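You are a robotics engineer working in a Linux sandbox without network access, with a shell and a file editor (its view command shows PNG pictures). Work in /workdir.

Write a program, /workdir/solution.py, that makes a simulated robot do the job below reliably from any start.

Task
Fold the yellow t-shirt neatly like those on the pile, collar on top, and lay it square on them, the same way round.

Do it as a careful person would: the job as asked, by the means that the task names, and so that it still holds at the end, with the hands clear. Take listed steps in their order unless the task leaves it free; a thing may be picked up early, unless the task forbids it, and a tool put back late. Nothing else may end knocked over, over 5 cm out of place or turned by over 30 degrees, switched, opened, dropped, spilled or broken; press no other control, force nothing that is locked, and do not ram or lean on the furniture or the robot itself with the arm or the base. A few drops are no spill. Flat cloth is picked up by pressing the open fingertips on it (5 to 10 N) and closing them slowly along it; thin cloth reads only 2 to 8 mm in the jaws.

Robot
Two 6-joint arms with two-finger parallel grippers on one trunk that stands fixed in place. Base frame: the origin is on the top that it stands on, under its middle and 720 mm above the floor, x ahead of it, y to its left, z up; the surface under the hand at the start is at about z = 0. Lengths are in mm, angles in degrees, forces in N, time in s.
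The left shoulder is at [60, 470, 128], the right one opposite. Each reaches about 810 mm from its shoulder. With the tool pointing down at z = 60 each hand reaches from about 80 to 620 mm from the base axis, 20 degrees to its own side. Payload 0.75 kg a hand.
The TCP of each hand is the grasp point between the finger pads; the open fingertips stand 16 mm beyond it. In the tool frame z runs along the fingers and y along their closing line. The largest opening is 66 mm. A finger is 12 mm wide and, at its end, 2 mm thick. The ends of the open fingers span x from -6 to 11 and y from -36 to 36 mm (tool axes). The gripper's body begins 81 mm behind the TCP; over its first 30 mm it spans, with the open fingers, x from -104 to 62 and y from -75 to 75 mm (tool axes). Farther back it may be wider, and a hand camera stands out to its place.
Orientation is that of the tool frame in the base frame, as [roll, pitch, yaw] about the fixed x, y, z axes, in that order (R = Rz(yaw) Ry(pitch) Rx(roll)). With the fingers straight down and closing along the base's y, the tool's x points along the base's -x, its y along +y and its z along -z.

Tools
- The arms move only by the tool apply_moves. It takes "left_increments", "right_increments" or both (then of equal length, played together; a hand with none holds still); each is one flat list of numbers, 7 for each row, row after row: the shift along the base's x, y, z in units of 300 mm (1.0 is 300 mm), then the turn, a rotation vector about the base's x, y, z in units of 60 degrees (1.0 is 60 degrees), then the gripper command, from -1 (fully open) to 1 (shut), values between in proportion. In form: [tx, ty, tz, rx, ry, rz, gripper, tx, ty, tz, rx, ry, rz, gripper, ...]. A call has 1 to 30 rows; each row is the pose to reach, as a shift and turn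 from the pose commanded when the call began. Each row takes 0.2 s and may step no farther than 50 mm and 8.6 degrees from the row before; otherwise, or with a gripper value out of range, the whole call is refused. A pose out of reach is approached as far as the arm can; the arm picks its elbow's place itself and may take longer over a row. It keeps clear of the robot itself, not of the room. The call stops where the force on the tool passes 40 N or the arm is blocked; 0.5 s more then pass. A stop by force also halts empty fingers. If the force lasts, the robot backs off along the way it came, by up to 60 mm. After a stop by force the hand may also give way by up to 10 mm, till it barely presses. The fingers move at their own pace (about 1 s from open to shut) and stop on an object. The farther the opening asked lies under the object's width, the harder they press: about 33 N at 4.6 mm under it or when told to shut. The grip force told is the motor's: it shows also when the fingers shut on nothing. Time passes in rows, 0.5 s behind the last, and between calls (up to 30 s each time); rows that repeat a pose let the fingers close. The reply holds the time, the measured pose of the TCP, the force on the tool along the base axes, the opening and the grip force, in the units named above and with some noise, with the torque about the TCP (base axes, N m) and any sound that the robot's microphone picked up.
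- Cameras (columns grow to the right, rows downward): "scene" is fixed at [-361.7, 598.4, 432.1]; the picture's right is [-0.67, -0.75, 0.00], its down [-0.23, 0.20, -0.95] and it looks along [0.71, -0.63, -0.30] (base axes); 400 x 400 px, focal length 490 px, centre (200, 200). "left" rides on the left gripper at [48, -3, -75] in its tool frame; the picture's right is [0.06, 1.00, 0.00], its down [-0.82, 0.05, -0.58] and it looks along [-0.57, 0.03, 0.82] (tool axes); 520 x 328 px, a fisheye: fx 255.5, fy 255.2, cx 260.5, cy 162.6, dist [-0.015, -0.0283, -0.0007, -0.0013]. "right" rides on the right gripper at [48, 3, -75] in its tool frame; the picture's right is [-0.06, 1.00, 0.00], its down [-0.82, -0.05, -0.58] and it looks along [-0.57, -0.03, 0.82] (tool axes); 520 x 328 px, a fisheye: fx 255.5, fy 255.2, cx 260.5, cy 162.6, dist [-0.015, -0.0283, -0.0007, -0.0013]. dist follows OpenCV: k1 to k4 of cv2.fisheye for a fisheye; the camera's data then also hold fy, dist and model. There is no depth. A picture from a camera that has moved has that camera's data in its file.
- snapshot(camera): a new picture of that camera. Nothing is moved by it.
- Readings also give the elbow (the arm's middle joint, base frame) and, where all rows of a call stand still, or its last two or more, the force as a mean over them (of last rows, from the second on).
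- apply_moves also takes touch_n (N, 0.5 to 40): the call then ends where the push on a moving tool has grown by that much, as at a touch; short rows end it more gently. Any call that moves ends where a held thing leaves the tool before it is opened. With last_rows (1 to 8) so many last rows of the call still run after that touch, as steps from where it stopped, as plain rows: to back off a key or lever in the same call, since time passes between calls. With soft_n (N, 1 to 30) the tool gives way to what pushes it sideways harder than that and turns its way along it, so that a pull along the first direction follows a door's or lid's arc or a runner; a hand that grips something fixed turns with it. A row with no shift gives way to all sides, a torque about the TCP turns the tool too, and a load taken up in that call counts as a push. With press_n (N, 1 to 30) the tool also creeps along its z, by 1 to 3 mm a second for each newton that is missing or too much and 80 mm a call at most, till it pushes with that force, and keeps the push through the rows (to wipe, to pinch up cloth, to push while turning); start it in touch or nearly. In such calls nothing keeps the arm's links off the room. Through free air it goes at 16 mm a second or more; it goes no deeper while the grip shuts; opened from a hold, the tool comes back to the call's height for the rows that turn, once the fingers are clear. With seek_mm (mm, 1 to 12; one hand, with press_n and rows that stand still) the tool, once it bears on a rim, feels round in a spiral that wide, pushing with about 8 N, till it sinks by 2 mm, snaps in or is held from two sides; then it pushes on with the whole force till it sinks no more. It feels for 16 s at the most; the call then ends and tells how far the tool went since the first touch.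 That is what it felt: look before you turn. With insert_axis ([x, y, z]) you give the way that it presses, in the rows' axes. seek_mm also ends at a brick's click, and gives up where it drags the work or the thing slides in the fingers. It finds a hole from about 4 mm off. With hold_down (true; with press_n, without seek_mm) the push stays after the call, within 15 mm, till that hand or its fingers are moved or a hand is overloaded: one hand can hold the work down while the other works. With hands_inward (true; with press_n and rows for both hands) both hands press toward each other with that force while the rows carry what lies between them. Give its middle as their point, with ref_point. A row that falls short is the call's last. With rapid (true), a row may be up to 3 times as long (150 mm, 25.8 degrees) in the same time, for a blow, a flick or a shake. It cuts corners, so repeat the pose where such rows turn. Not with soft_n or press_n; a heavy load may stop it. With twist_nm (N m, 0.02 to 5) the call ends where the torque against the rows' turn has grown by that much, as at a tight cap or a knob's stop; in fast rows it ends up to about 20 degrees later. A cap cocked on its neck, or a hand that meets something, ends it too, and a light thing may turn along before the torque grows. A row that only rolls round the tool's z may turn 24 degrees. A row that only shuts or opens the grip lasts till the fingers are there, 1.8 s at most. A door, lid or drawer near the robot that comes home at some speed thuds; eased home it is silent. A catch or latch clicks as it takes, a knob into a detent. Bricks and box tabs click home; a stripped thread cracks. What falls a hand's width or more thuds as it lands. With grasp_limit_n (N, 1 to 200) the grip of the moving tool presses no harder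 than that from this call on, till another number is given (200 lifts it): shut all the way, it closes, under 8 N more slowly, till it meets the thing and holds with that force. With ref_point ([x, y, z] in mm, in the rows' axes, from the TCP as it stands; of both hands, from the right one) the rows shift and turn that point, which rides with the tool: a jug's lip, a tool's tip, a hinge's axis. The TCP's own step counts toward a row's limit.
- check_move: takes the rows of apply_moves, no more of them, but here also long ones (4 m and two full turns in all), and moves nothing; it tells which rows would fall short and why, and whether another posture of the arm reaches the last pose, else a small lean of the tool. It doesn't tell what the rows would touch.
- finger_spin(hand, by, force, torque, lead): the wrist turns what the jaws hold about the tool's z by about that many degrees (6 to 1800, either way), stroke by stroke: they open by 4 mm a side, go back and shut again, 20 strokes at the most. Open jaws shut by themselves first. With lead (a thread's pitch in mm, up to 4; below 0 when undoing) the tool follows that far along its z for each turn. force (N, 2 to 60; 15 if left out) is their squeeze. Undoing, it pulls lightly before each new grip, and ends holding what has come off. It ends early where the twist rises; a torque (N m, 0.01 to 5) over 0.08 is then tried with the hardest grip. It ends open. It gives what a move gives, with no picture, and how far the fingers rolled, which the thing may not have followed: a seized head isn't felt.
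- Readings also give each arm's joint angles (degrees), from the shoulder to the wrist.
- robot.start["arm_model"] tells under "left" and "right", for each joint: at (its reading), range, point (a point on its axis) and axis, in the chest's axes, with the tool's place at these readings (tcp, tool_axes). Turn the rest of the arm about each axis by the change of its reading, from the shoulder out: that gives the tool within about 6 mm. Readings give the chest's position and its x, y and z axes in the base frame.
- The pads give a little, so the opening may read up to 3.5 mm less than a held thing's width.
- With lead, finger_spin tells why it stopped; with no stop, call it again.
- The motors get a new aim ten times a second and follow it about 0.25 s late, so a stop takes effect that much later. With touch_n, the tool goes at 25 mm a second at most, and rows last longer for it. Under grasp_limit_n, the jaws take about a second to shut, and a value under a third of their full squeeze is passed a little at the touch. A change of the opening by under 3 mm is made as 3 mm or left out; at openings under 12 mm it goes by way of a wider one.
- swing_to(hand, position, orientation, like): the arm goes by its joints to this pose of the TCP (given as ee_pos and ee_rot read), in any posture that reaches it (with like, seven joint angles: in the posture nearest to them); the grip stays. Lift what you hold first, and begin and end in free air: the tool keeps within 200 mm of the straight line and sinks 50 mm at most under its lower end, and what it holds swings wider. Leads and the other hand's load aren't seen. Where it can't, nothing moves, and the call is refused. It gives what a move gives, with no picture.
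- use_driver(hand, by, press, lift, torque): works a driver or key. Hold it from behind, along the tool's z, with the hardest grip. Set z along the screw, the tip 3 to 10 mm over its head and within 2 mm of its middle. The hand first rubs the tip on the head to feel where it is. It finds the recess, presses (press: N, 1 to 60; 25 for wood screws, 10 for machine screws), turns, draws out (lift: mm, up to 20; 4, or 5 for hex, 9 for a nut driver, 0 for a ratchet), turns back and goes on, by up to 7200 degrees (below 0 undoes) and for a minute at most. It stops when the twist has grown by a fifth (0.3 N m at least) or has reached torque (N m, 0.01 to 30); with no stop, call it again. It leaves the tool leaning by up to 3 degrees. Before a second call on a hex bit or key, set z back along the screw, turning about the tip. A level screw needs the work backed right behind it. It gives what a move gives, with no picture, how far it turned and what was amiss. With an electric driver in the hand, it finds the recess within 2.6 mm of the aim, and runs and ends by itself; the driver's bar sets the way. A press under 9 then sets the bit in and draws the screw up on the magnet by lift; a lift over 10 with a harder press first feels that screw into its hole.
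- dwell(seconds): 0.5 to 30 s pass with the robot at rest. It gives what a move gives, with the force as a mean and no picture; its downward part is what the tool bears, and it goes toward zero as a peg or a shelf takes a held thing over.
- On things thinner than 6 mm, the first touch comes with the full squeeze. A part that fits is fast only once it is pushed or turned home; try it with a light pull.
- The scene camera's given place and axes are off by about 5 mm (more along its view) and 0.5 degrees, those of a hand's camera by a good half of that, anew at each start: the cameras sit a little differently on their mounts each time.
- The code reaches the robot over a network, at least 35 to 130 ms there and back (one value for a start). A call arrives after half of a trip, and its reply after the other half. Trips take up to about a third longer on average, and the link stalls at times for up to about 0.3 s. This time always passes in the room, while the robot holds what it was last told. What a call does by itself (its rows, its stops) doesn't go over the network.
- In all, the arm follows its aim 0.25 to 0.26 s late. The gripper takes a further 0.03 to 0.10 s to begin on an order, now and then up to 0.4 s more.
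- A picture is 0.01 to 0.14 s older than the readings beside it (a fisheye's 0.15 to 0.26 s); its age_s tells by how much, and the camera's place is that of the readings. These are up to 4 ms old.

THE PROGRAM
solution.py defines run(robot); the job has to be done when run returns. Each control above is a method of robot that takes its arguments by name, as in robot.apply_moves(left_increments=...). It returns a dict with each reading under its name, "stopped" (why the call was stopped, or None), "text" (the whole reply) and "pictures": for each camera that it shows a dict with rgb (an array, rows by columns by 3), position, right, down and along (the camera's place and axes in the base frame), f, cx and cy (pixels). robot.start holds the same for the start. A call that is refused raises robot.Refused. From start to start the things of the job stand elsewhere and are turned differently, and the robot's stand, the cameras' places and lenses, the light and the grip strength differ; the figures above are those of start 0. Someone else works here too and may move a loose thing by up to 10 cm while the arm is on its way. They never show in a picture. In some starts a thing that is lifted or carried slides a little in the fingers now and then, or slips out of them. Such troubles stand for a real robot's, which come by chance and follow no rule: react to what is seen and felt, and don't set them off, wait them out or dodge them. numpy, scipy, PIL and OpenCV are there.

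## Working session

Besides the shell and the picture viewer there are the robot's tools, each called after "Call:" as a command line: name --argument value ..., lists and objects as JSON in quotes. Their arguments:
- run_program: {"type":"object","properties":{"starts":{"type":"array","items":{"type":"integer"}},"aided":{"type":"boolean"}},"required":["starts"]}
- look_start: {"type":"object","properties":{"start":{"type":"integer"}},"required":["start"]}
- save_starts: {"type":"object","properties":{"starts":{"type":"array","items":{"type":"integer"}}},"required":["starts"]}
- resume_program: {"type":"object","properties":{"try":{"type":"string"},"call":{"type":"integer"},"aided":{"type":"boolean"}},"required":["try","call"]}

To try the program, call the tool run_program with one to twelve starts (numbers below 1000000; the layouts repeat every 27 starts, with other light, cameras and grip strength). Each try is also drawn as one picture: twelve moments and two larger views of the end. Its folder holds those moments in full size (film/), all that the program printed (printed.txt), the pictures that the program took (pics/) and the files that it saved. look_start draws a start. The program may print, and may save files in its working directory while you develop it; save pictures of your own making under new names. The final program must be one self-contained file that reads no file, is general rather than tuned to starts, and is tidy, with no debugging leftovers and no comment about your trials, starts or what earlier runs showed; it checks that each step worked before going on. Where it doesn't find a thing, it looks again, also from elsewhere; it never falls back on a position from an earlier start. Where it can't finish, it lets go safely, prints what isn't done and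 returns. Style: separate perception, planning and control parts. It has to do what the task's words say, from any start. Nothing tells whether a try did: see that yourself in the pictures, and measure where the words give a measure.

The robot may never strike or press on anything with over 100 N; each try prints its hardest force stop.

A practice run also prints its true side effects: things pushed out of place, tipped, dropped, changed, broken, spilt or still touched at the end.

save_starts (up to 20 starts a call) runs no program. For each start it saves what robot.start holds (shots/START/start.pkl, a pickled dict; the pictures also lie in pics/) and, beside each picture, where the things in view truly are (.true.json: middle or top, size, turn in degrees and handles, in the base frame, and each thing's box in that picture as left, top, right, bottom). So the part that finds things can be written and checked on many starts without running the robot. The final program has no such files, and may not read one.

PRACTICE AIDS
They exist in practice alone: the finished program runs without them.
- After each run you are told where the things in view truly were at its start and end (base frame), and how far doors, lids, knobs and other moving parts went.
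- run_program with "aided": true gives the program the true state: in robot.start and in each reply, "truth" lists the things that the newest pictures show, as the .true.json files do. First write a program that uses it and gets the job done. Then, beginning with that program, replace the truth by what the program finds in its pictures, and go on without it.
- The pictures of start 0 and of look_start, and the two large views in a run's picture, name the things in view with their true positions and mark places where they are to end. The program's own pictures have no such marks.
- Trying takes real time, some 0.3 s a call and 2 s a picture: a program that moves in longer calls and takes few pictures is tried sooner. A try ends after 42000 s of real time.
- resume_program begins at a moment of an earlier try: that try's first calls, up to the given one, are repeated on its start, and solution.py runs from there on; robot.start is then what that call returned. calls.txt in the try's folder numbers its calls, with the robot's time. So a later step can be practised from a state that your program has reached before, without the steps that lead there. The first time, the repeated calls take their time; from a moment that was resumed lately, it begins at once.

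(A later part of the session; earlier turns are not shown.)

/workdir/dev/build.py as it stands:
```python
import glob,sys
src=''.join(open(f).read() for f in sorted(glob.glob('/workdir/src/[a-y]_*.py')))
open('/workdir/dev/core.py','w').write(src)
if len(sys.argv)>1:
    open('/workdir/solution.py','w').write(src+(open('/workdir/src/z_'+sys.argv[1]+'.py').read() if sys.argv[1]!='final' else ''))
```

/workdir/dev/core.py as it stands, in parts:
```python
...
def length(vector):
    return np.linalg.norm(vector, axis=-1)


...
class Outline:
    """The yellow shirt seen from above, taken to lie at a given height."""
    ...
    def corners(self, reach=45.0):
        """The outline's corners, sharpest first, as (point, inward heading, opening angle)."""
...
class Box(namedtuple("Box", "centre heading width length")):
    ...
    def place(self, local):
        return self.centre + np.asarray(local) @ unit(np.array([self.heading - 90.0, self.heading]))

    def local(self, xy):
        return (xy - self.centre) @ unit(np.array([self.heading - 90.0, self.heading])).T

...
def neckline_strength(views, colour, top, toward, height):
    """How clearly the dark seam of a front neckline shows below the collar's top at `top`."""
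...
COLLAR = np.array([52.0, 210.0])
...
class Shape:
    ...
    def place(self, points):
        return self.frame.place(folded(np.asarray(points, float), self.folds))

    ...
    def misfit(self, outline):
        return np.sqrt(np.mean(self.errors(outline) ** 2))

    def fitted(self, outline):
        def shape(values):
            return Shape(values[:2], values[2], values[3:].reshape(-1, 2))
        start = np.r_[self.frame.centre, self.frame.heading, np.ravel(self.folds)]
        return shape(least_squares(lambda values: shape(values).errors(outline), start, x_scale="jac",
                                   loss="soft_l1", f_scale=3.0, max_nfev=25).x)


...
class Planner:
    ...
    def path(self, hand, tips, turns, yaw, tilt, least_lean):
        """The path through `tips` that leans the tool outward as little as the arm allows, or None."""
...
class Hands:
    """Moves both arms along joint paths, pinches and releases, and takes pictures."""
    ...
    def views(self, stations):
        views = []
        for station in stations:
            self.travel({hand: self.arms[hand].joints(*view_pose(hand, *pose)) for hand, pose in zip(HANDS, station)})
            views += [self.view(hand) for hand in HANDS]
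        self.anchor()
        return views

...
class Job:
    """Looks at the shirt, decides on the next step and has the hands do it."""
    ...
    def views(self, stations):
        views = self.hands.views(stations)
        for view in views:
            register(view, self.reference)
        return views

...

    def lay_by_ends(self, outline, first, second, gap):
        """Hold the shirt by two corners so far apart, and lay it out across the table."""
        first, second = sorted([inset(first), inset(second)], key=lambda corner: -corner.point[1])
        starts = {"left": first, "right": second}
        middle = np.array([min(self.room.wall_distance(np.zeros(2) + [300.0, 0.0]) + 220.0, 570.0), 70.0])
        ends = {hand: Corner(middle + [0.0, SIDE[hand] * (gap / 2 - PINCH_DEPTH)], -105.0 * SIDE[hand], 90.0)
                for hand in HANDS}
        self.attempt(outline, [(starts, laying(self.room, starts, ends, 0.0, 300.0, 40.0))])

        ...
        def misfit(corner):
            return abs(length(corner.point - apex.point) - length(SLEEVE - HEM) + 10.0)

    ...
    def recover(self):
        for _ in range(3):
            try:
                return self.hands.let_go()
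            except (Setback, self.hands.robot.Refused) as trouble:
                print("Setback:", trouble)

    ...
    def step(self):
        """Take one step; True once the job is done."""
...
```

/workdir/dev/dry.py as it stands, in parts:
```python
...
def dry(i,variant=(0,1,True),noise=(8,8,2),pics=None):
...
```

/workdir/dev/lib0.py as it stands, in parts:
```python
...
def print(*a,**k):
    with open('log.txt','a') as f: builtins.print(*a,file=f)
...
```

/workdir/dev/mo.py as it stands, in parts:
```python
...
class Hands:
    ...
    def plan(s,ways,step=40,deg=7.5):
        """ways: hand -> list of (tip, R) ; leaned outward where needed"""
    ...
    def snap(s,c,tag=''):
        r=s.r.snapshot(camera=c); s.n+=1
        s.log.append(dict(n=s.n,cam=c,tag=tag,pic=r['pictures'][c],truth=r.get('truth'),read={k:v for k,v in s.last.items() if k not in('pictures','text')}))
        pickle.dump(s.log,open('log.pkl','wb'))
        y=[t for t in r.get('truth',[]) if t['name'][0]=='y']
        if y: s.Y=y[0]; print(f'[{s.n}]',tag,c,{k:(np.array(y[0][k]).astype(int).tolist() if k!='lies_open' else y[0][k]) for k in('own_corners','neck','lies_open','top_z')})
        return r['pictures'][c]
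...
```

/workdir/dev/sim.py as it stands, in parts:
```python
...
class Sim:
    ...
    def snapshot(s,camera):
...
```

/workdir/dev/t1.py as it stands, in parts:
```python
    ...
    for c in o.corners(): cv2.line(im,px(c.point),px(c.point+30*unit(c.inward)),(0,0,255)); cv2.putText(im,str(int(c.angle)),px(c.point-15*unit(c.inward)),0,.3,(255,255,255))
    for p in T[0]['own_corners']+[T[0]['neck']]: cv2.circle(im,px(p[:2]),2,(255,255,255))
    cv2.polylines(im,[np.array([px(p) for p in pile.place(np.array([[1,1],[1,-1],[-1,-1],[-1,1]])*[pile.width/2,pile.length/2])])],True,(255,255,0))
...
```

View /workdir/pics/a.png

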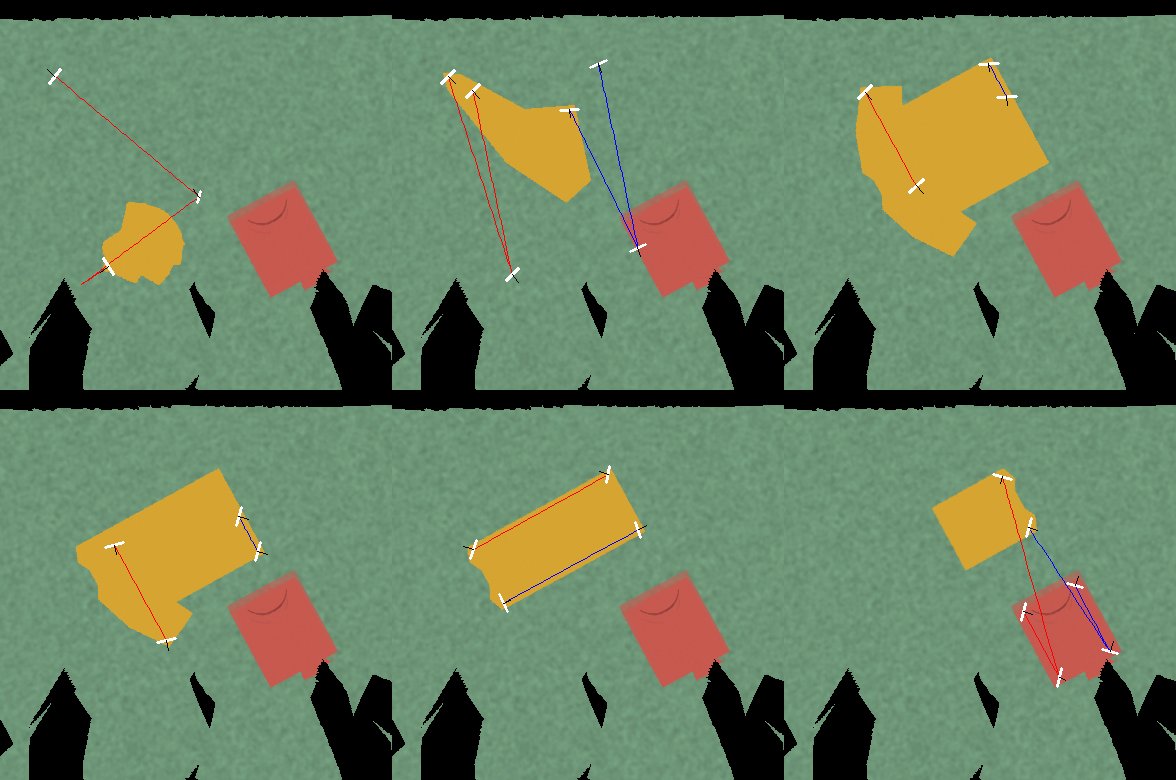

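```bash
cd /workdir/dev; cat > /tmp/all.py <<'E'
import sys; sys.path.insert(0,'/workdir/dev')
from dry import *
S=[0,2,3,4,5,6,10,14,15,17,21,22]
V=[(0,1,True),(90,1,False),(-90,-1,True)]
for k,i in enumerate(S):
    if k%2==int(sys.argv[1]):
        print('---',i,V[k%3]); dry(i,V[k%3])
E
(OMP_NUM_THREADS=1 python3 /tmp/all.py 0 > /tmp/o0 2>&1 & OMP_NUM_THREADS=1 python3 /tmp/all.py 1 > /tmp/o1 2>&1; wait); cat /tmp/o0 /tmp/o1 | cut -c1-150
```

```text
--- 0 (0, 1, True)
0 drag cpu 1.9 sim 30.9 awake 12.2  l lean 0/65/0 spin -28>117
0 lay_by_side cpu 2.1 sim 30.0 awake 12.0  l lean 0/25/0 spin -61>-64 r lean 35/35/30 spin 67>17
0 fold_side cpu 1.8 sim 21.0 awake 6.4  l lean 0/0/0 spin -66>-98 r lean 42/42/21 spin 61>41
0 fold_side cpu 1.7 sim 22.2 awake 6.4  l lean 0/0/0 spin -94>-55 r lean 0/0/0 spin -27>-30
0 fold_half cpu 1.9 sim 27.0 awake 7.2  l lean 0/40/35 spin 74>59 r lean 42/42/30 spin -61>-69
0 stack cpu 2.3 sim 29.6 awake 9.8  l lean 42/45/30 spin -53>-150 r lean 21/34/30 spin -47>-115
on the pile: [0.7 0.8] -0.058795928955078125 180.6161825914596 217.8356575794042 0.13007899009676938
0 total sim 210 awake 54
--- 3 (-90, -1, True)
3 drag cpu 2.7 sim 30.3 awake 13.4  l lean 0/65/0 spin -167>47
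3 lay_by_side cpu 2.1 sim 28.4 awake 12.0  l lean 0/25/0 spin -62>-64 r lean 35/35/30 spin 67>17
3 fold_side cpu 1.8 sim 21.0 awake 6.4  l lean 0/0/0 spin -66>-97 r lean 42/42/21 spin 60>39
3 fold_side cpu 1.8 sim 22.2 awake 6.4  l lean 0/0/0 spin -92>-56 r lean 0/0/0 spin -29>-32
3 fold_half cpu 1.9 sim 27.6 awake 7.2  l lean 42/42/30 spin -2>14 r lean 7/33/30 spin -35>2
   !! t=186.3 clearance -0 margin 8
3 stack cpu 2.0 sim 30.6 awake 11.2  l lean 0/45/30 spin 73>39 r lean 42/42/30 spin 67>-158
on the pile: [0.2 0.3] -0.14496803283691406 183.3741664481642 222.88809206199696 0.1300186058443751
3 total sim 208 awake 57
--- 5 (90, 1, False)
5 drag cpu 8.3 sim 36.5 awake 12.4  l lean 28/65/0 spin -5>42
5 lay_by_side cpu 2.0 sim 29.4 awake 11.8  l lean 0/25/10 spin -69>-60 r lean 35/36/30 spin 57>23
5 fold_side cpu 1.7 sim 24.8 awake 6.4  l lean 0/0/0 spin 119>89 r lean 28/28/14 spin 78>71
5 fold_side cpu 1.7 sim 26.0 awake 6.4  l lean 0/0/0 spin -88>-49 r lean 0/0/0 spin -12>-19
5 fold_half cpu 1.8 sim 26.4 awake 7.0  l lean 0/40/38 spin -99>-118 r lean 42/42/0 spin -62>-67
5 stack cpu 1.5 sim 26.9 awake 9.2  r lean 0/0/0 spin 24>-4
on the pile: [-0.3 -0.4] 0.01485443115234375 180.16971299317584 220.81041571453164 0.12652759037092848
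5 total sim 215 awake 53
--- 10 (0, 1, True)
10 drag cpu 1.9 sim 31.5 awake 11.4  l lean 0/65/0 spin 23>117
10 lay_by_side cpu 2.1 sim 30.0 awake 12.0  l lean 0/25/0 spin -62>-64 r lean 35/35/30 spin 67>17
10 fold_side cpu 1.6 sim 20.8 awake 6.4  l lean 0/0/0 spin -64>-96 r lean 42/42/20 spin 73>55
10 fold_side cpu 1.7 sim 21.6 awake 6.2  l lean 0/0/0 spin -93>-53 r lean 0/0/0 spin -22>-26
10 fold_half cpu 1.7 sim 26.8 awake 7.2  l lean 0/35/35 spin 76>60 r lean 42/42/30 spin -57>-65
10 stack cpu 2.2 sim 29.6 awake 9.8  l lean 42/43/30 spin -52>-143 r lean 21/33/30 spin -42>-91
on the pile: [  0.4 -11.7] 0.031375885009765625 183.41065704507187 240.87487269995796 0.1306903073859658
10 total sim 207 awake 53
--- 15 (-90, -1, True)
15 drag cpu 3.0 sim 30.7 awake 13.4  l lean 7/65/0 spin -167>47
15 lay_by_side cpu 2.1 sim 28.8 awake 12.4  l lean 0/45/0 spin -62>-97 r lean 35/35/32 spin 67>-4
15 fold_side cpu 1.7 sim 24.8 awake 6.4  l lean 0/0/0 spin 80>45 r lean 35/35/17 spin 52>37
15 fold_side cpu 1.8 sim 27.8 awake 6.4  l lean 0/0/0 spin 59>85 r lean 0/0/0 spin -60>-57
15 fold_half cpu 1.8 sim 25.8 awake 7.0  l lean 42/42/0 spin -45>-34 r lean 0/0/0 spin 122>166
15 stack cpu 2.1 sim 25.2 awake 10.0  l lean 0/35/32 spin -154>-107 r lean 0/30/30 spin 75>-90
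on the pile: [ 0.1 -0.1] 0.29180145263671875 182.3924094824098 222.76474036327784 0.1331772202046986
15 total sim 211 awake 56
--- 21 (90, 1, False)
21 drag cpu 2.7 sim 38.7 awake 12.6  l lean 0/65/0 spin 77>22
21 lay_by_side cpu 1.9 sim 28.2 awake 11.8  l lean 0/25/5 spin -68>-60 r lean 35/36/25 spin 59>24
21 fold_side cpu 1.6 sim 24.8 awake 6.4  l lean 0/0/0 spin 124>97 r lean 42/42/21 spin 89>77
21 fold_side cpu 1.6 sim 26.0 awake 6.2  l lean 0/0/0 spin -82>-43 r lean 0/0/0 spin -7>-14
21 fold_half cpu 1.7 sim 26.8 awake 7.2  l lean 0/35/35 spin 89>66 r lean 42/42/30 spin -29>-42
21 stack cpu 1.5 sim 26.7 awake 9.0  r lean 0/0/0 spin 29>-14
on the pile: [-0.   1.1] 0.4018096923828125 183.2081458840751 223.5127620269002 0.13079128370509135
21 total sim 217 awake 53
--- 2 (90, 1, False)
2 drag cpu 1.9 sim 30.7 awake 12.0  l lean 0/65/0 spin -7>27
2 lay_by_side cpu 2.1 sim 27.2 awake 12.0  l lean 0/25/0 spin -66>-67 r lean 35/35/33 spin 67>14
2 fold_side cpu 1.7 sim 21.2 awake 6.4  l lean 0/0/0 spin -67>-98 r lean 42/42/21 spin 59>39
2 fold_side cpu 1.7 sim 22.2 awake 6.4  l lean 0/0/0 spin -94>-56 r lean 0/0/0 spin -29>-32
2 fold_half cpu 1.9 sim 27.0 awake 7.2  l lean 0/40/40 spin 73>58 r lean 42/42/30 spin -64>-71
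2 stack cpu 1.7 sim 27.1 awake 9.0  r lean 0/0/0 spin 12>-27
on the pile: [ 0.6 -0.6] -0.38877105712890625 181.56679938208543 220.43560798903923 0.12478179982091903
2 total sim 201 awake 53
--- 4 (0, 1, True)
4 drag cpu 2.0 sim 30.5 awake 12.0  l lean 28/65/0 spin -70>117
4 lay_by_side cpu 2.1 sim 30.0 awake 12.0  l lean 0/25/0 spin -62>-64 r lean 35/35/30 spin 67>17
4 fold_side cpu 1.8 sim 21.2 awake 6.4  l lean 0/0/0 spin -68>-101 r lean 42/42/21 spin 59>39
4 fold_side cpu 1.8 sim 22.2 awake 6.4  l lean 0/0/0 spin -97>-58 r lean 0/0/0 spin -29>-32
4 fold_half cpu 1.9 sim 27.0 awake 7.2  l lean 0/35/35 spin 71>57 r lean 42/42/30 spin -65>-71
4 stack cpu 2.4 sim 31.0 awake 9.6  l lean 42/43/30 spin -56>-124 r lean 21/34/30 spin -50>-93
on the pile: [ 0. -0.] 0.2438979148864746 180.0178998230086 220.32366065905677 0.12084093339028039
4 total sim 209 awake 54
--- 6 (-90, -1, True)
6 drag cpu 3.3 sim 39.1 awake 15.2  l lean 7/65/0 spin 165>27
6 lay_by_side cpu 2.1 sim 27.2 awake 12.0  l lean 0/25/0 spin -61>-64 r lean 35/35/30 spin 67>17
6 fold_side cpu 1.7 sim 21.0 awake 6.4  l lean 0/0/0 spin -58>-86 r lean 42/42/21 spin 65>47
6 fold_side cpu 1.7 sim 21.8 awake 6.4  l lean 0/0/0 spin -84>-45 r lean 0/0/0 spin -18>-22
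6 fold_half cpu 2.0 sim 25.0 awake 7.2  l lean 42/42/30 spin -46>-4 r lean 21/45/43 spin -35>8
6 stack cpu 3.3 sim 30.4 awake 11.0  l lean 0/30/30 spin 85>63 r lean 42/47/30 spin 14>-167
on the pile: [-0.6 -0.1] 0.3202972412109375 182.49709322793487 221.3566816681189 0.12303443487743033
6 total sim 208 awake 58
--- 14 (90, 1, False)
14 drag cpu 2.0 sim 32.3 awake 12.2  l lean 21/65/0 spin -5>17
14 lay_by_side cpu 2.0 sim 28.2 awake 11.8  l lean 0/25/25 spin -73>-55 r lean 42/42/5 spin 61>38
14 fold_side cpu 1.8 sim 25.0 awake 6.4  l lean 14/14/0 spin 117>102 r lean 0/0/0 spin 80>87
14 fold_side cpu 1.7 sim 26.0 awake 6.4  l lean 0/0/0 spin -78>-38 r lean 0/0/0 spin 19>7
14 fold_half cpu 1.7 sim 25.6 awake 7.2  l lean 7/35/33 spin -78>-111 r lean 42/42/30 spin -53>-49
14 stack cpu 1.5 sim 26.1 awake 9.0  r lean 0/0/0 spin 47>4
on the pile: [0.2 0.2] 0.018890380859375 181.6475507108637 224.33841030080356 0.13466196126499802
14 total sim 209 awake 53
--- 17 (0, 1, True)
17 drag cpu 1.9 sim 30.9 awake 12.0  l lean 0/65/0 spin -13>115
17 lay_by_side cpu 2.1 sim 30.0 awake 12.0  l lean 0/25/0 spin -65>-64 r lean 42/42/30 spin 77>27
17 fold_side cpu 1.8 sim 20.8 awake 6.4  l lean 0/0/0 spin -62>-92 r lean 42/42/21 spin 60>43
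17 fold_side cpu 1.7 sim 22.0 awake 6.4  l lean 0/0/0 spin -89>-51 r lean 0/0/0 spin -25>-28
17 fold_half cpu 1.8 sim 26.8 awake 7.2  l lean 0/40/38 spin 79>61 r lean 42/42/30 spin -48>-57
17 stack cpu 2.1 sim 29.0 awake 10.0  l lean 42/42/30 spin 40>-75 r lean 0/30/20 spin -27>-69
on the pile: [16.6 -0. ] -0.5141067504882812 215.59876436050203 222.51618233895266 0.010273846548728094
17 total sim 206 awake 54
--- 22 (-90, -1, True)
22 drag cpu 3.2 sim 38.3 awake 14.8  l lean 0/65/0 spin 140>27
22 lay_by_side cpu 2.0 sim 27.2 awake 12.0  l lean 0/25/0 spin -62>-64 r lean 35/35/30 spin 67>17
22 fold_side cpu 1.7 sim 20.8 awake 6.4  l lean 0/0/0 spin -63>-93 r lean 42/42/21 spin 74>56
22 fold_side cpu 1.7 sim 21.8 awake 6.4  l lean 0/0/0 spin -91>-53 r lean 0/0/0 spin -21>-26
22 fold_half cpu 1.9 sim 24.8 awake 7.0  l lean 42/42/0 spin -49>-12 r lean 21/35/32 spin -42>7
22 stack cpu 4.6 sim 30.2 awake 10.8  l lean 0/40/30 spin 77>61 r lean 42/42/5 spin 122>-24
on the pile: [-0.1  0.3] 0.18590545654296875 186.2763511039378 223.2906593253155 0.1243265468346273
22 total sim 210 awake 57
```

```bash
cd /workdir; cat > dev/rec.py <<'E'
"""practice-only recorder: wraps the robot, logs calls, pictures and truth"""
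import pickle,time,json,builtins,numpy as np
np.set_printoptions(precision=1,suppress=True,linewidth=200)
def log(*a):
    with open('log.txt','a') as f: builtins.print(*a,file=f)
def dump(x):
    with open('rec.pkl','ab') as f: pickle.dump(x,f)
def load(run):
    L=[]
    with open(run+'/rec.pkl','rb') as f:
        while True:
            try: L.append(pickle.load(f))
            except EOFError: return L
def layout(robot):
    p=np.array(robot.start['left_ee_pos']+robot.start['right_ee_pos'])
    P=[pickle.load(open(f'/workdir/shots/{i}/start.pkl','rb')) for i in range(27)]
    return int(np.argmin([np.abs(np.array(s['left_ee_pos']+s['right_ee_pos'])-p).sum() for s in P]))
class Rec:
    def __init__(s,robot):
        s.r=robot; s.start=robot.start; s.Refused=robot.Refused; s.n=0; s.t0=time.time(); s.Y=None; s.tag=''; s.shut=False
    def note(s,name,a,r):
        s.n+=1
        for t in r.get('truth') or []:
            if t['name'][0]=='y': s.Y=t
        dump(dict(kind='call',n=s.n,name=name,args=a,tag=s.tag,reply={k:v for k,v in r.items() if k!='pictures' or name=='snapshot'}))
    def __getattr__(s,name):
        def f(**a):
            t=time.time(); r=getattr(s.r,name)(**a); s.note(name,a,r)
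            if name=='apply_moves':
                H=[h for h in('left','right') if h+'_increments' in a]
                g=[a[h+'_increments'][-1] for h in H]
                if max(g)>-.99 or r['stopped'] or 'reach' in r['text']:
                    log(f"  [{s.n}] t={r['time_s']} real {time.time()-t:.0f}",*[f"{h[0]} {np.array(r[h+'_ee_pos'])} F{np.array(r[h+'_wrist_force'])} w{r[h+'_grip_width']}" for h in H],r['stopped'] or '',*[f'{k}:{v}' for k,v in r.items() if 'reach' in k or 'sound' in k])
                shut=max(g)>.99
                if shut or s.shut: s.snapshot(camera='scene')
                s.shut=shut
            return r
        return f
E
cat > src/z_a.py <<'E'

import sys; sys.path.insert(0,'/workdir/dev')
import rec,time,traceback
print=rec.log
STARTS=[0,2,3,4,5,6,10,15,17,21,22,1]
FITS=8.0
class Dev(Job):
    def hem_under(self,outline,apex):
        mine=Job.hem_under(self,outline,apex); oc=np.array(self.hands.robot.Y['own_corners'])[:,:2]
        i=2+int(np.argmin(length(oc[2:]-apex.point))); h=oc[3-i]
        best=min(outline.corners(),key=lambda c:length(c.point-h))
        print('apex is',i,length(oc[i]-apex.point).round(),'true hem',h,'nearest corner',best,'mine',mine)
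        return best if length(best.point-h)<30 and length(oc[i]-apex.point)<60 else None
    def recognise(self,outline):
        for e in self.expected:
            f=e.fitted(outline); print(' expected misfit',round(e.misfit(outline),1),'->',round(f.misfit(outline),1),f.frame,np.array(f.folds).ravel())
        s=Job.recognise(self,outline); print(' truth',self.hands.robot.Y)
        if s: print(' shape',round(s.misfit(outline),1),s.frame,np.array(s.folds).ravel())
        return s
    def face_up(self,outline,shape):
        print(' seam',neckline_strength(outline.views,"yellow",shape.frame.place([0.0,COLLAR[1]]),shape.frame.heading,3.0))
        oc=np.array(self.hands.robot.Y['own_corners'])[:,:2]
        return shape.frame.local(oc[0])[0]<0
    def look(self,height):
        o=Job.look(self,height)
        rec.dump(dict(kind='look',n=self.hands.robot.n,height=height,nviews=len(o.views),play=[v.play for v in o.views],errors={h:a.errors for h,a in self.hands.arms.items()},points=o.points,truth=self.hands.robot.Y,pile=tuple(self.room.pile),top=self.room.pile_top,walls=self.room.walls))
        return o
    def check_stack(self):
        p=self.room.pile.centre
        self.views([(((330,60,330),10,150),((p[0]+110,p[1],300),0,160)),(((330,60,330),10,150),((p[0]+140,p[1]+20,230),0,150))])
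        return Job.check_stack(self)
def traced(name):
    f=getattr(Job,name)
    def g(self,*a,**k):
        print('STEP',name,'call',self.hands.robot.n,'real',round(time.time()-self.hands.robot.t0)); self.hands.robot.tag=name; return f(self,*a,**k)
    setattr(Job,name,g)
for name in('drag','lay_by_side','lay_by_ends','fold_side','fold_half','stack'): traced(name)
_carry=Hands.carry
def carry(self,plan,outline):
    rec.dump(dict(kind='plan',n=self.robot.n,tag=self.robot.tag,paths={h:tuple(p) for h,p in plan.paths.items()},rests=plan.rests)); return _carry(self,plan,outline)
Hands.carry=carry
_shift=Outline.shift_in
def shift_in(self,*a,**k):
    s=_shift(self,*a,**k); print('  shift',s); return s
Outline.shift_in=shift_in
def run(robot):
    R=rec.Rec(robot); i=rec.layout(robot); k=STARTS.index(i) if i in STARTS else i
    Job.DRAG_TURN=[0,0,90,-90][k%4]; Job.FOLD_END,Job.TWO_HANDS=[(1,True),(1,False),(-1,True)][k%3]
    print('layout',i,Job.DRAG_TURN,Job.FOLD_END,Job.TWO_HANDS)
    job=Dev(R)
    for n in range(11):
        if time.time()-R.t0>3600: print('out of time'); job.look(3.); break
        try:
            if job.step(): return
        except (Setback,robot.Refused) as e:
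            print('SETBACK',e); job.recover()
        except Exception:
            print(traceback.format_exc()); return
E
python3 dev/build.py a; mkdir -p /tmp/t && cd /tmp/t && rm -f * && python3 - <<'E'
import sys; sys.path.insert(0,'/workdir/dev')
from sim import *
import runpy
S=runpy.run_path('/workdir/solution.py')
R=Sim(0); snap=R.snapshot
def sn(camera):
    r=snap(camera); r['truth']=[dict(name='y',own_corners=np.zeros((4,3)))]; return r
R.snapshot=sn
S['run'](R)
E
cut -c1-170 log.txt | head -40; python3 - <<'E'
import sys,pickle,numpy as np
P=[pickle.load(open(f'/workdir/shots/{i}/start.pkl','rb')) for i in list(range(30))+[54,55]]
print(np.array([s['left_ee_pos']+s['right_ee_pos'] for s in P])[[0,27,30,1,28,31,2,29]])
E
```

```text
layout 0 0 1 True
 truth {'name': 'y', 'own_corners': array([[0., 0., 0.],
       [0., 0., 0.],
       [0., 0., 0.],
       [0., 0., 0.]])}
STEP drag call 37 real 9
  shift [0. 0.]
  [40] t=49.3 real 0 l [ 86.1 216.6  15. ] F[0 0 0] w46.0 
  [41] t=50.1 real 0 l [ 86.1 216.6  15. ] F[0 0 0] w4.0 
  [43] t=54.7 real 0 l [254.6   2.9 528.3] F[0 0 0] w4.0 
  [45] t=58.9 real 0 l [562.1 350.1  25.1] F[0 0 0] w4.0 
  [47] t=60.1 real 0 l [562.1 350.1  91.1] F[0 0 0] w46.0 
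 truth {'name': 'y', 'own_corners': array([[0., 0., 0.],
       [0., 0., 0.],
       [0., 0., 0.],
       [0., 0., 0.]])}
apex is 2 299.0 true hem [0. 0.] nearest corner Corner(point=array([42.5, 90. ]), inward=np.float64(12.063065667106438), angle=np.float64(99.66592387778076)) mine None
STEP lay_by_ends call 58 real 11
  shift [0. 0.]
  shift [0. 0.]
  [62] t=80.1 real 0 l [236.9 161.1  14.9] F[0 0 0] w46.0 r [57.9 93.2 14.9] F[0 0 0] w46.0 
  [63] t=80.9 real 0 l [236.9 161.1  14.9] F[0 0 0] w4.0 r [57.9 93.2 14.9] F[0 0 0] w4.0 
  [65] t=84.9 real 0 l [246.1 171.5 339.4] F[0 0 0] w4.0 r [247.2 -32.  339.3] F[0 0 0] w4.0 
  [67] t=88.1 real 0 l [563.8 169.   23.4] F[0 0 0] w4.0 r [564.5 -30.1  23.3] F[0 0 0] w4.0 
  [69] t=89.3 real 0 l [563.8 169.   89.4] F[0 0 0] w46.0 r [564.5 -30.1  89.3] F[0 0 0] w46.0 
 truth {'name': 'y', 'own_corners': array([[0., 0., 0.],
       [0., 0., 0.],
       [0., 0., 0.],
       [0., 0., 0.]])}
STEP drag call 80 real 14
  shift [0. 0.]
  [83] t=108.8 real 0 l [ 86.1 216.6  15. ] F[0 0 0] w46.0 
  [84] t=109.6 real 0 l [ 86.1 216.6  15. ] F[0 0 0] w4.0 
  [86] t=114.2 real 0 l [254.6   2.9 528.3] F[0 0 0] w4.0 
  [88] t=118.4 real 0 l [562.1 350.1  25.1] F[0 0 0] w4.0 
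  [90] t=119.6 real 0 l [562.1 350.1  91.1] F[0 0 0] w46.0 
 truth {'name': 'y', 'own_corners': array([[0., 0., 0.],
       [0., 0., 0.],
       [0., 0., 0.],
       [0., 0., 0.]])}
[[ 271.8  319.7  349.8  287.7    3.9  221.9]
 [ 306.5  352.5  294.7  395.  -469.8  202.3]
 [ 314.1  478.4  345.7  394.8 -470.   202.2]
 [ 319.5  479.9  247.   394.8 -469.7  202.1]
 [ 286.7  306.   356.3  394.5 -469.9  202.1]
 [ 312.8  394.4  318.3  394.5 -469.8  202.3]
 [ 263.3  325.8  351.7  394.8 -469.9  202.3]
 [ 325.6  473.1  288.8  394.9 -469.6  202.1]]
```

Call:
run_program --starts '[0,2,3,4,5,6,10,15,17,21,22,1]' --aided true

```text
start 0: the program ran to its end; ended at 318 s after 195 calls; force stops 0; side effects: none; picture: runs/017_start0/film.png
truly, at the start (base frame, mm): yellow t-shirt middle [143.0, 121.0, 22.0], its own corners (two of the hem, then the upper outer ends) [[96.0, 91.0, 3.0], [146.0, 127.0, 2.0], [184.0, 64.0, 1.0], [84.0, 229.0, 1.0]], the middle of its top edge [184.0, 162.0, 2.0], 22% lying open; folded t-shirt middle [153.0, -220.0, 31.0], turned -62.0 degrees; folded t-shirt middle [155.0, -232.0, 10.0], turned -65.0 degrees
truly, at the end (base frame, mm): yellow t-shirt middle [373.0, 160.0, 14.0], its own corners (two of the hem, then the upper outer ends) [[271.0, 25.0, 3.0], [376.0, 111.0, 2.0], [544.0, 350.0, 1.0], [193.0, 72.0, 2.0]], the middle of its top edge [395.0, 193.0, 12.0], 41% lying open

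start 2: the program ran to its end; ended at 305 s after 215 calls; force stops 0; side effects: none; picture: runs/017_start2/film.png
truly, at the start (base frame, mm): yellow t-shirt middle [189.0, 171.0, 22.0], its own corners (two of the hem, then the upper outer ends) [[139.0, 146.0, 3.0], [193.0, 177.0, 2.0], [224.0, 110.0, 1.0], [141.0, 284.0, 1.0]], the middle of its top edge [234.0, 207.0, 2.0], 22% lying open; folded t-shirt middle [171.0, -217.0, 31.0], turned -104.0 degrees; folded t-shirt middle [167.0, -226.0, 10.0], turned -106.0 degrees
truly, at the end (base frame, mm): yellow t-shirt middle [446.0, 79.0, 8.0], its own corners (two of the hem, then the upper outer ends) [[326.0, 38.0, 19.0], [558.0, -164.0, 2.0], [261.0, -34.0, 1.0], [563.0, 314.0, 6.0]], the middle of its top edge [356.0, 207.0, 2.0], 58% lying open; folded t-shirt middle [171.0, -217.0, 31.0], turned -104.0 degrees

start 3: the program ran to its end; ended at 336 s after 214 calls; force stops 0; side effects: none; picture: runs/017_start3/film.png
truly, at the start (base frame, mm): yellow t-shirt middle [204.0, 82.0, 22.0], its own corners (two of the hem, then the upper outer ends) [[154.0, 58.0, 3.0], [208.0, 88.0, 2.0], [238.0, 20.0, 1.0], [158.0, 196.0, 1.0]], the middle of its top edge [249.0, 117.0, 2.0], 22% lying open; folded t-shirt middle [142.0, -238.0, 31.0], turned -72.0 degrees; folded t-shirt middle [145.0, -242.0, 10.0], turned -75.0 degrees
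truly, at the end (base frame, mm): yellow t-shirt middle [436.0, 72.0, 8.0], its own corners (two of the hem, then the upper outer ends) [[346.0, 24.0, 24.0], [565.0, -165.0, 9.0], [259.0, -56.0, 1.0], [553.0, 307.0, 9.0]], the middle of its top edge [325.0, 192.0, 2.0], 61% lying open

start 4: the program ran to its end; ended at 405 s after 257 calls; force stops 0; side effects: none; picture: runs/017_start4/film.png
truly, at the start (base frame, mm): yellow t-shirt middle [167.0, -18.0, 22.0], its own corners (two of the hem, then the upper outer ends) [[121.0, -49.0, 3.0], [171.0, -11.0, 2.0], [210.0, -74.0, 1.0], [105.0, 88.0, 2.0]], the middle of its top edge [207.0, 24.0, 2.0], 22% lying open; folded t-shirt middle [136.0, -240.0, 31.0], turned -89.0 degrees; folded t-shirt middle [135.0, -249.0, 10.0], turned -91.0 degrees
truly, at the end (base frame, mm): yellow t-shirt middle [467.0, 116.0, 16.0], its own corners (two of the hem, then the upper outer ends) [[406.0, 181.0, 24.0], [350.0, 94.0, 12.0], [569.0, -90.0, 6.0], [431.0, 219.0, 1.0]], the middle of its top edge [418.0, 58.0, 1.0], 34% lying open

start 5: the program ran to its end; ended at 256 s after 179 calls; force stops 0; side effects: none; picture: runs/017_start5/film.png
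truly, at the start (base frame, mm): yellow t-shirt middle [55.0, 201.0, 22.0], its own corners (two of the hem, then the upper outer ends) [[0.0, 188.0, 3.0], [60.0, 205.0, 2.0], [75.0, 133.0, 1.0], [34.0, 322.0, 2.0]], the middle of its top edge [107.0, 226.0, 2.0], 22% lying open
truly, at the end (base frame, mm): yellow t-shirt middle [347.0, 168.0, 17.0], its own corners (two of the hem, then the upper outer ends) [[429.0, 348.0, 2.0], [386.0, 314.0, 1.0], [261.0, 25.0, 24.0], [370.0, 113.0, 1.0]], the middle of its top edge [221.0, 62.0, 22.0], 37% lying open; folded t-shirt middle [52.0, -181.0, 31.0], turned -104.0 degrees; folded t-shirt middle [48.0, -191.0, 10.0], turned -106.0 degrees
truly, parts that move: spice box lid flap turns from 90 (shut) to 0 (open) degrees: 0 at the start, 0 to 0 on the way, 0 at the end; spice box lid turns from 90 (shut) to 0 (open) degrees: 0 at the start, 0 to 0 on the way, 0 at the end

start 6: the program ran to its end; ended at 295 s after 192 calls; force stops 0; side effects: none; picture: runs/017_start6/film.png
truly, at the start (base frame, mm): yellow t-shirt middle [152.0, 171.0, 22.0], its own corners (two of the hem, then the upper outer ends) [[103.0, 145.0, 3.0], [156.0, 177.0, 2.0], [188.0, 110.0, 1.0], [103.0, 284.0, 2.0]], the middle of its top edge [197.0, 208.0, 2.0], 22% lying open; folded t-shirt middle [144.0, -160.0, 31.0], turned -93.0 degrees; folded t-shirt middle [142.0, -171.0, 10.0], turned -96.0 degrees
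truly, at the end (base frame, mm): yellow t-shirt middle [401.0, 136.0, 15.0], its own corners (two of the hem, then the upper outer ends) [[563.0, 356.0, 4.0], [416.0, 167.0, 2.0], [302.0, -85.0, 9.0], [436.0, 218.0, 2.0]], the middle of its top edge [353.0, 25.0, 2.0], 37% lying open
truly, parts that move: spice box left lid wing turns from 90 (shut) to 0 (open) degrees: 0 at the start, 0 to 0 on the way, 0 at the end; spice box left back ear turns from 90 (shut) to 0 (open) degrees: 0 at the start, 0 to 0 on the way, 0 at the end

start 10: the program ran to its end; ended at 323 s after 209 calls; force stops 0; side effects: none; picture: runs/017_start10/film.png
truly, at the start (base frame, mm): yellow t-shirt middle [192.0, 25.0, 22.0], its own corners (two of the hem, then the upper outer ends) [[137.0, 24.0, 3.0], [199.0, 29.0, 2.0], [198.0, -45.0, 1.0], [199.0, 148.0, 2.0]], the middle of its top edge [249.0, 39.0, 2.0], 22% lying open; folded t-shirt middle [78.0, -207.0, 31.0], turned -73.0 degrees
truly, at the end (base frame, mm): yellow t-shirt middle [449.0, 70.0, 9.0], its own corners (two of the hem, then the upper outer ends) [[338.0, 29.0, 10.0], [560.0, -153.0, 3.0], [271.0, -59.0, 7.0], [550.0, 313.0, 9.0]], the middle of its top edge [355.0, 185.0, 2.0], 57% lying open

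start 15: the program ran to its end; ended at 291 s after 194 calls; force stops 0; side effects: none; picture: runs/017_start15/film.png
truly, at the start (base frame, mm): yellow t-shirt middle [131.0, 149.0, 22.0], its own corners (two of the hem, then the upper outer ends) [[76.0, 139.0, 3.0], [137.0, 153.0, 2.0], [148.0, 80.0, 1.0], [117.0, 271.0, 2.0]], the middle of its top edge [184.0, 171.0, 2.0], 22% lying open; folded t-shirt middle [180.0, -246.0, 31.0], turned -101.0 degrees; folded t-shirt middle [177.0, -257.0, 10.0], turned -104.0 degrees
truly, at the end (base frame, mm): yellow t-shirt middle [502.0, 51.0, 10.0], its own corners (two of the hem, then the upper outer ends) [[590.0, 317.0, 2.0], [373.0, 155.0, 2.0], [526.0, -157.0, 1.0], [360.0, 95.0, 1.0]], the middle of its top edge [511.0, -109.0, 2.0], 45% lying open; folded t-shirt middle [180.0, -246.0, 31.0], turned -101.0 degrees
truly, parts that move: spice box lid flap turns from 90 (shut) to 0 (open) degrees: 0 at the start, 0 to 0 on the way, 0 at the end; spice box lid turns from 90 (shut) to 0 (open) degrees: 0 at the start, 0 to 0 on the way, 0 at the end; spice box left lid wing turns from 90 (shut) to 0 (open) degrees: 0 at the start, 0 to 0 on the way, 0 at the end

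start 17: the program ran to its end; ended at 292 s after 190 calls; force stops 0; side effects: none; picture: runs/017_start17/film.png
truly, at the start (base frame, mm): yellow t-shirt middle [133.0, 101.0, 22.0], its own corners (two of the hem, then the upper outer ends) [[80.0, 84.0, 3.0], [138.0, 106.0, 2.0], [158.0, 35.0, 1.0], [105.0, 221.0, 2.0]], the middle of its top edge [184.0, 129.0, 2.0], 22% lying open; folded t-shirt middle [59.0, -225.0, 31.0], turned -95.0 degrees
truly, at the end (base frame, mm): yellow t-shirt middle [379.0, 154.0, 15.0], its own corners (two of the hem, then the upper outer ends) [[442.0, 121.0, 2.0], [275.0, -45.0, 2.0], [231.0, 42.0, 2.0], [559.0, 358.0, 2.0]], the middle of its top edge [353.0, 250.0, 1.0], 49% lying open
truly, parts that move: spice box lid flap turns from 90 (shut) to 0 (open) degrees: 0 at the start, 0 to 0 on the way, 0 at the end

start 21: the program ran to its end; ended at 295 s after 197 calls; force stops 0; side effects: none; picture: runs/017_start21/film.png
truly, at the start (base frame, mm): yellow t-shirt middle [47.0, 195.0, 22.0], its own corners (two of the hem, then the upper outer ends) [[-3.0, 171.0, 3.0], [51.0, 201.0, 2.0], [81.0, 133.0, 1.0], [1.0, 309.0, 2.0]], the middle of its top edge [92.0, 231.0, 2.0], 22% lying open; folded t-shirt middle [53.0, -247.0, 31.0], turned -97.0 degrees
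truly, at the end (base frame, mm): yellow t-shirt middle [424.0, 80.0, 12.0], its own corners (two of the hem, then the upper outer ends) [[406.0, -4.0, 17.0], [545.0, -152.0, 11.0], [274.0, -30.0, 1.0], [539.0, 306.0, 10.0]], the middle of its top edge [339.0, 208.0, 4.0], 52% lying open
truly, parts that move: spice box lid flap turns from 90 (shut) to 0 (open) degrees: 0 at the start, 0 to 0 on the way, 0 at the end; spice box lid turns from 90 (shut) to 0 (open) degrees: 0 at the start, 0 to 0 on the way, 0 at the end; spice box left lid wing turns from 90 (shut) to 0 (open) degrees: 0 at the start, 0 to 0 on the way, 0 at the end

start 22: the program ran to its end; ended at 336 s after 217 calls; force stops 1, the hardest at 41 N; side effects: none; picture: runs/017_start22/film.png
truly, at the start (base frame, mm): yellow t-shirt middle [108.0, 158.0, 22.0], its own corners (two of the hem, then the upper outer ends) [[61.0, 128.0, 3.0], [111.0, 164.0, 2.0], [149.0, 101.0, 1.0], [49.0, 266.0, 1.0]], the middle of its top edge [149.0, 199.0, 2.0], 22% lying open; folded t-shirt middle [70.0, -258.0, 31.0], turned -99.0 degrees; folded t-shirt middle [67.0, -271.0, 10.0], turned -101.0 degrees
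truly, at the end (base frame, mm): yellow t-shirt middle [413.0, 90.0, 8.0], its own corners (two of the hem, then the upper outer ends) [[589.0, -39.0, 6.0], [415.0, -118.0, 2.0], [153.0, 68.0, 2.0], [539.0, 270.0, 33.0]], the middle of its top edge [344.0, 244.0, 2.0], 74% lying open
truly, parts that move: spice box lid flap turns from 90 (shut) to 0 (open) degrees: 0 at the start, 0 to 0 on the way, 0 at the end; spice box lid turns from 90 (shut) to 0 (open) degrees: 0 at the start, 0 to 0 on the way, 0 at the end

start 1: the program ran to its end; ended at 305 s after 190 calls; force stops 0; side effects: none; picture: runs/017_start1/film.png
truly, at the start (base frame, mm): yellow t-shirt middle [163.0, 173.0, 22.0], its own corners (two of the hem, then the upper outer ends) [[120.0, 137.0, 3.0], [166.0, 179.0, 2.0], [211.0, 121.0, 1.0], [92.0, 273.0, 2.0]], the middle of its top edge [199.0, 218.0, 2.0], 22% lying open; folded t-shirt middle [124.0, -203.0, 31.0], turned -59.0 degrees; folded t-shirt middle [127.0, -214.0, 10.0], turned -62.0 degrees
truly, at the end (base frame, mm): yellow t-shirt middle [413.0, 234.0, 14.0], its own corners (two of the hem, then the upper outer ends) [[252.0, 63.0, 20.0], [307.0, 180.0, 1.0], [490.0, 245.0, 1.0], [403.0, 126.0, 24.0]], the middle of its top edge [541.0, 323.0, 17.0], 35% lying open
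truly, parts that move: spice box lid flap turns from 90 (shut) to 0 (open) degrees: 0 at the start, 0 to 0 on the way, 0 at the end; spice box lid turns from 90 (shut) to 0 (open) degrees: 0 at the start, 0 to 0 on the way, 0 at the end; spice box left lid wing turns from 90 (shut) to 0 (open) degrees: 0 at the start, 0 to 0 on the way, 0 at the end; spice box back wall turns from 90 (shut) to 0 (open) degrees: -0 at the start, -0 to -0 on the way, -0 at the end
```

```bash
cd /workdir; for r in runs/017_*; do echo $r $(grep -E "^layout|^STEP|^SETB|out of time|Trace" $r/log.txt | sed -e 's/STEP //; s/ call [0-9]* real /@/' | cut -c1-60 | tr '\n' ';'); done; cut -c1-220 runs/017_start2/log.txt | head -60
```

```text
runs/017_start0 layout 0 0 1 True;drag@165;SETBACK stopped in row 18 (left hand): the held thing left t;drag@812;lay_by_ends@1453;drag@1974;lay_by_ends@2429;lay_by_side@2944;lay_by_side@2944;drag@3639;out of time;
runs/017_start1 layout 1 -90 -1 True;drag@160;lay_by_ends@934;drag@1520;lay_by_ends@1961;drag@2426;lay_by_ends@2818;drag@3448;out of time;
runs/017_start10 layout 10 90 1 True;drag@165;lay_by_ends@784;drag@1299;lay_by_ends@1718;drag@2093;lay_by_ends@2507;drag@2959;lay_by_ends@3396;out of time;
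runs/017_start15 layout 15 -90 1 False;drag@176;lay_by_ends@944;drag@1547;lay_by_ends@2151;drag@2591;SETBACK row 7 steps farther than a row can; nothing moved;drag@2889;lay_by_ends@3271;out of time;
runs/017_start17 layout 17 0 -1 True;drag@181;lay_by_ends@878;lay_by_side@1423;drag@1423;lay_by_ends@1877;drag@2390;lay_by_side@2756;drag@3466;out of time;
runs/017_start2 layout 2 0 1 False;drag@158;lay_by_ends@866;lay_by_side@1591;drag@1592;lay_by_ends@2009;drag@2401;lay_by_ends@2793;drag@3199;lay_by_ends@3586;out of time;
runs/017_start21 layout 21 0 1 True;drag@186;lay_by_ends@864;lay_by_side@1419;lay_by_side@1419;drag@2080;lay_by_ends@2489;drag@2850;lay_by_ends@3206;out of time;
runs/017_start22 layout 22 90 1 False;drag@152;SETBACK the shirt is no longer where it was seen;drag@216;SETBACK stopped in row 4 (left hand): the force on the tool ;drag@466;lay_by_ends@1000;drag@1586;lay_by_ends@2032;drag@2424;lay_by_ends@2823;lay_by_side@3322;out of time;
runs/017_start3 layout 3 90 -1 True;drag@158;lay_by_ends@819;drag@1291;lay_by_ends@1700;drag@2079;lay_by_ends@2487;drag@2846;lay_by_ends@3263;out of time;
runs/017_start4 layout 4 -90 1 True;drag@182;SETBACK row 9 steps farther than a row can; nothing moved;drag@681;SETBACK row 10 steps farther than a row can; nothing moved;drag@950;SETBACK row 9 steps farther than a row can; nothing moved;drag@1398;SETBACK row 10 steps farther than a row can; nothing moved;drag@1678;SETBACK row 9 steps farther than a row can; nothing moved;drag@2017;SETBACK a hand fell short of its path;drag@2155;SETBACK row 8 steps farther than a row can; nothing moved;drag@2517;lay_by_ends@3092;out of time;
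runs/017_start5 layout 5 0 1 False;drag@175;SETBACK a hand fell short of its path;drag@1347;lay_by_ends@2068;drag@2699;lay_by_ends@3023;drag@3537;out of time;
runs/017_start6 layout 6 0 -1 True;drag@160;lay_by_ends@820;drag@1256;lay_by_ends@1813;drag@2325;lay_by_ends@2795;drag@3287;out of time;
layout 2 0 1 False
 truth {'name': 'yellow t-shirt', 'centre': [189.0, 171.0, 22.0], 'corners': [[294.0, 206.0, 11.0], [130.0, 285.0, 5.0], [79.0, 150.0, 15.0], [196.0, 76.0, 17.0]], 'top_z': 65.0, 'own_corners': [[139.0, 146.0, 3.0], [193
STEP drag call 36 real 158
  shift [-6.2 -1.2]
  [39] t=55.5 real 19 l [138.3 258.7  20.5] F[-0.3  2.  18.1] w45.8 
  [40] t=61.1 real 304 l [135.5 256.1  20.2] F[-1.5  0.8 15.2] w6.5 
  [42] t=65.8 real 156 l [247.3   4.3 517.8] F[-2.9  4.9 -7.2] w3.6 
  [44] t=70.4 real 130 l [547.2 351.7  23.3] F[-6.6  1.5  1.5] w3.6 
  [46] t=72.3 real 24 l [547.  352.4  73.3] F[-1.5  0.4 -2.6] w45.6 
 truth {'name': 'yellow t-shirt', 'centre': [380.0, 158.0, 15.0], 'corners': [[560.0, 363.0, 16.0], [560.0, 364.0, 8.0], [197.0, 101.0, 22.0], [293.0, -33.0, 7.0]], 'top_z': 45.0, 'own_corners': [[352.0, 79.0, 10.0], [29
apex is 3 6.0 true hem [352.  79.] nearest corner Corner(point=array([260.8,  24.2]), inward=np.float64(-2.0255084953465676), angle=np.float64(119.90000222390506)) mine None
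STEP lay_by_ends call 57 real 866
  shift [1.2 5. ]
  shift [-2.5  1.2]
  [61] t=95.1 real 19 l [555.1 351.6  19.3] F[ 1.7 -0.4  1.2] w45.6 r [299.2 -13.6  19. ] F[0.8 0.1 6.4] w46.0 
  [62] t=95.9 real 30 l [555.1 351.4  16.4] F[ 1.1 -0.5  5.5] w45.5 r [299.2 -13.5  18.9] F[ 0.3 -2.1  6.8] w46.0 
  [63] t=96.8 real 27 l [555.2 351.3  16.3] F[-1.3 -0.5  8.3] w45.1 r [299.1 -13.5  18.8] F[ 0.6 -2.3  7.9] w46.0 
  [64] t=99.0 real 71 l [557.3 349.7  16. ] F[ 0.3 -1.9  6.2] w3.2 r [294.6  -9.4  18.7] F[-0.9  1.4  6.8] w4.4 
  [66] t=102.2 real 231 l [255.2 303.9 341. ] F[ 2.3 -1.9  3.5] w3.1 r [ 246.8 -144.8  335.6] F[3.2 4.9 2.9] w4.3 
  [68] t=105.6 real 190 l [564.5 297.2  21.4] F[-7.7  1.8  0.5] w3.1 r [ 560.  -147.6   19.7] F[-7.9 -4.7  1.2] w4.3 
  [70] t=107.5 real 71 l [563.7 298.   72.2] F[-0.5 -0.4 -2.9] w46.6 r [ 560.5 -147.6   67.5] F[ 2.   1.3 -2.2] w46.4 
 truth {'name': 'yellow t-shirt', 'centre': [448.0, 62.0, 8.0], 'corners': [[566.0, -165.0, 12.0], [574.0, 305.0, 12.0], [273.0, 209.0, 14.0], [272.0, -102.0, 8.0]], 'top_z': 35.0, 'own_corners': [[294.0, 213.0, 2.0], [2
STEP lay_by_side call 81 real 1591
STEP drag call 81 real 1592
  shift [1.2 3.8]
  [84] t=126.7 real 3 l [567.4 289.4  18.2] F[ 0.9 -0.7  2.1] w46.0 
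  [85] t=127.5 real 2 l [567.7 289.2  16.1] F[ 0.6 -0.8  7.3] w45.5 
  [86] t=128.9 real 22 l [569.9 287.3  15.7] F[ 4.1 -3.7  8.1] w3.2 
  [88] t=133.7 real 177 l [257.7   7.2 519.4] F[-0.9  3.9 -4.4] w3.1 
  [90] t=138.2 real 132 l [553.8 356.   21.5] F[-6.6  1.3  0.3] w3.0 
  [92] t=140.1 real 28 l [554.9 355.9  73.3] F[-0.1  0.  -2.4] w45.6 
 truth {'name': 'yellow t-shirt', 'centre': [378.0, 160.0, 12.0], 'corners': [[560.0, 367.0, 13.0], [559.0, 369.0, 6.0], [156.0, 71.0, 21.0], [362.0, -27.0, 9.0]], 'top_z': 40.0, 'own_corners': [[354.0, 141.0, 14.0], [16
apex is 3 6.0 true hem [354. 141.] nearest corner Corner(point=array([333.9, -21.4]), inward=np.float64(59.131416481984935), angle=np.float64(103.2475816176451)) mine None
STEP lay_by_ends call 102 real 2009
  shift [1.2 5. ]
  shift [-3.8  3.8]
  [106] t=156.4 real 16 l [548.9 354.1  20.6] F[ 0.  -1.2  1.7] w45.6 r [173.1  74.4  17.6] F[-0.1  1.1  2.8] w46.0 
  [107] t=157.3 real 19 l [549.  353.9  18.8] F[-0.1 -1.3  1.5] w45.6 r [173.   74.5  17.4] F[-1.  -3.5  7. ] w45.7 
  [108] t=159.1 real 36 l [548.5 354.5  17.4] F[ 0.1 -0.1  1. ] w3.2 r [170.3  77.3  16.9] F[-0.7 -2.4  4.2] w2.8 
  [110] t=162.7 real 106 l [256.2 303.4 341.4] F[ 2.8 -1.3  2.9] w3.1 r [ 246.1 -142.2  334.4] F[2.7 5.1 3.1] w2.6 
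  [112] t=166.2 real 117 l [563.8 299.1  20.8] F[-7.4  2.5 -0.7] w3.1 r [ 560.2 -146.4   18.3] F[-2.9 -2.   0.7] w2.6 
  [114] t=168.1 real 32 l [564.4 300.1  72. ] F[-0.6  0.7 -3.2] w45.8 r [ 560.5 -148.3   70.9] F[ 6.4  4.8 -1.3] w45.6 
 truth {'name': 'yellow t-shirt', 'centre': [458.0, 67.0, 8.0], 'corners': [[571.0, -158.0, 16.0], [567.0, 317.0, 11.0], [375.0, 237.0, 2.0], [291.0, -70.0, 9.0]], 'top_z': 36.0, 'own_corners': [[333.0, 36.0, 10.0], [564
STEP drag call 125 real 2401
  shift [-1.2  5. ]
  [128] t=187.2 real 3 l [562.  298.1  20. ] F[ 0.7 -0.8  1.9] w45.8 
  [129] t=188.1 real 2 l [561.6 298.3  16.3] F[-0.8 -0.7  3.6] w45.8 
  [130] t=188.9 real 2 l [561.9 298.1  16.2] F[-2.2  0.4  8.1] w45.2 
  [131] t=190.3 real 29 l [564.2 296.5  15.9] F[-0.1 -1.   4.4] w2.8 
  [133] t=194.9 real 144 l [257.1  10.5 519.6] F[-1.5  5.4 -6.7] w2.8 
  [135] t=199.4 real 122 l [552.8 358.   21.5] F[-7.   0.8 -0.2] w2.6 
  [137] t=201.4 real 30 l [554.6 358.4  71.7] F[-0.6 -0.6 -2.7] w45.8 
 truth {'name': 'yellow t-shirt', 'centre': [382.0, 169.0, 17.0], 'corners': [[552.0, 376.0, 8.0], [552.0, 376.0, 8.0], [233.0, 72.0, 7.0], [295.0, -38.0, 15.0]], 'top_z': 71.0, 'own_corners': [[295.0, 205.0, 2.0], [272.
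apex is 3 3.0 true hem [295. 205.] nearest corner Corner(point=array([235. ,  79.6]), inward=np.float64(21.889366441653678), angle=np.float64(98.6031833142867)) mine None
STEP lay_by_ends call 147 real 2793
  shift [0. 5.]
  shift [-3.8  0. ]
  [151] t=219.0 real 12 l [547.1 356.6  19.6] F[ 0.8 -0.4  1.3] w45.8 r [280.2 -25.6  18.4] F[0.6 0.4 6. ] w45.6 
  [152] t=219.8 real 19 l [547.4 356.7  16.9] F[ 0.2 -0.4  2.1] w45.8 r [280.1 -24.9  18.1] F[0.6 0.1 7.8] w45.6 
  [153] t=220.7 real 18 l [547.5 356.6  16.4] F[-1.9 -0.1  7.7] w45.4 r [280.  -24.9  18.1] F[ 0.3 -0.6  9. ] w45.5 
```

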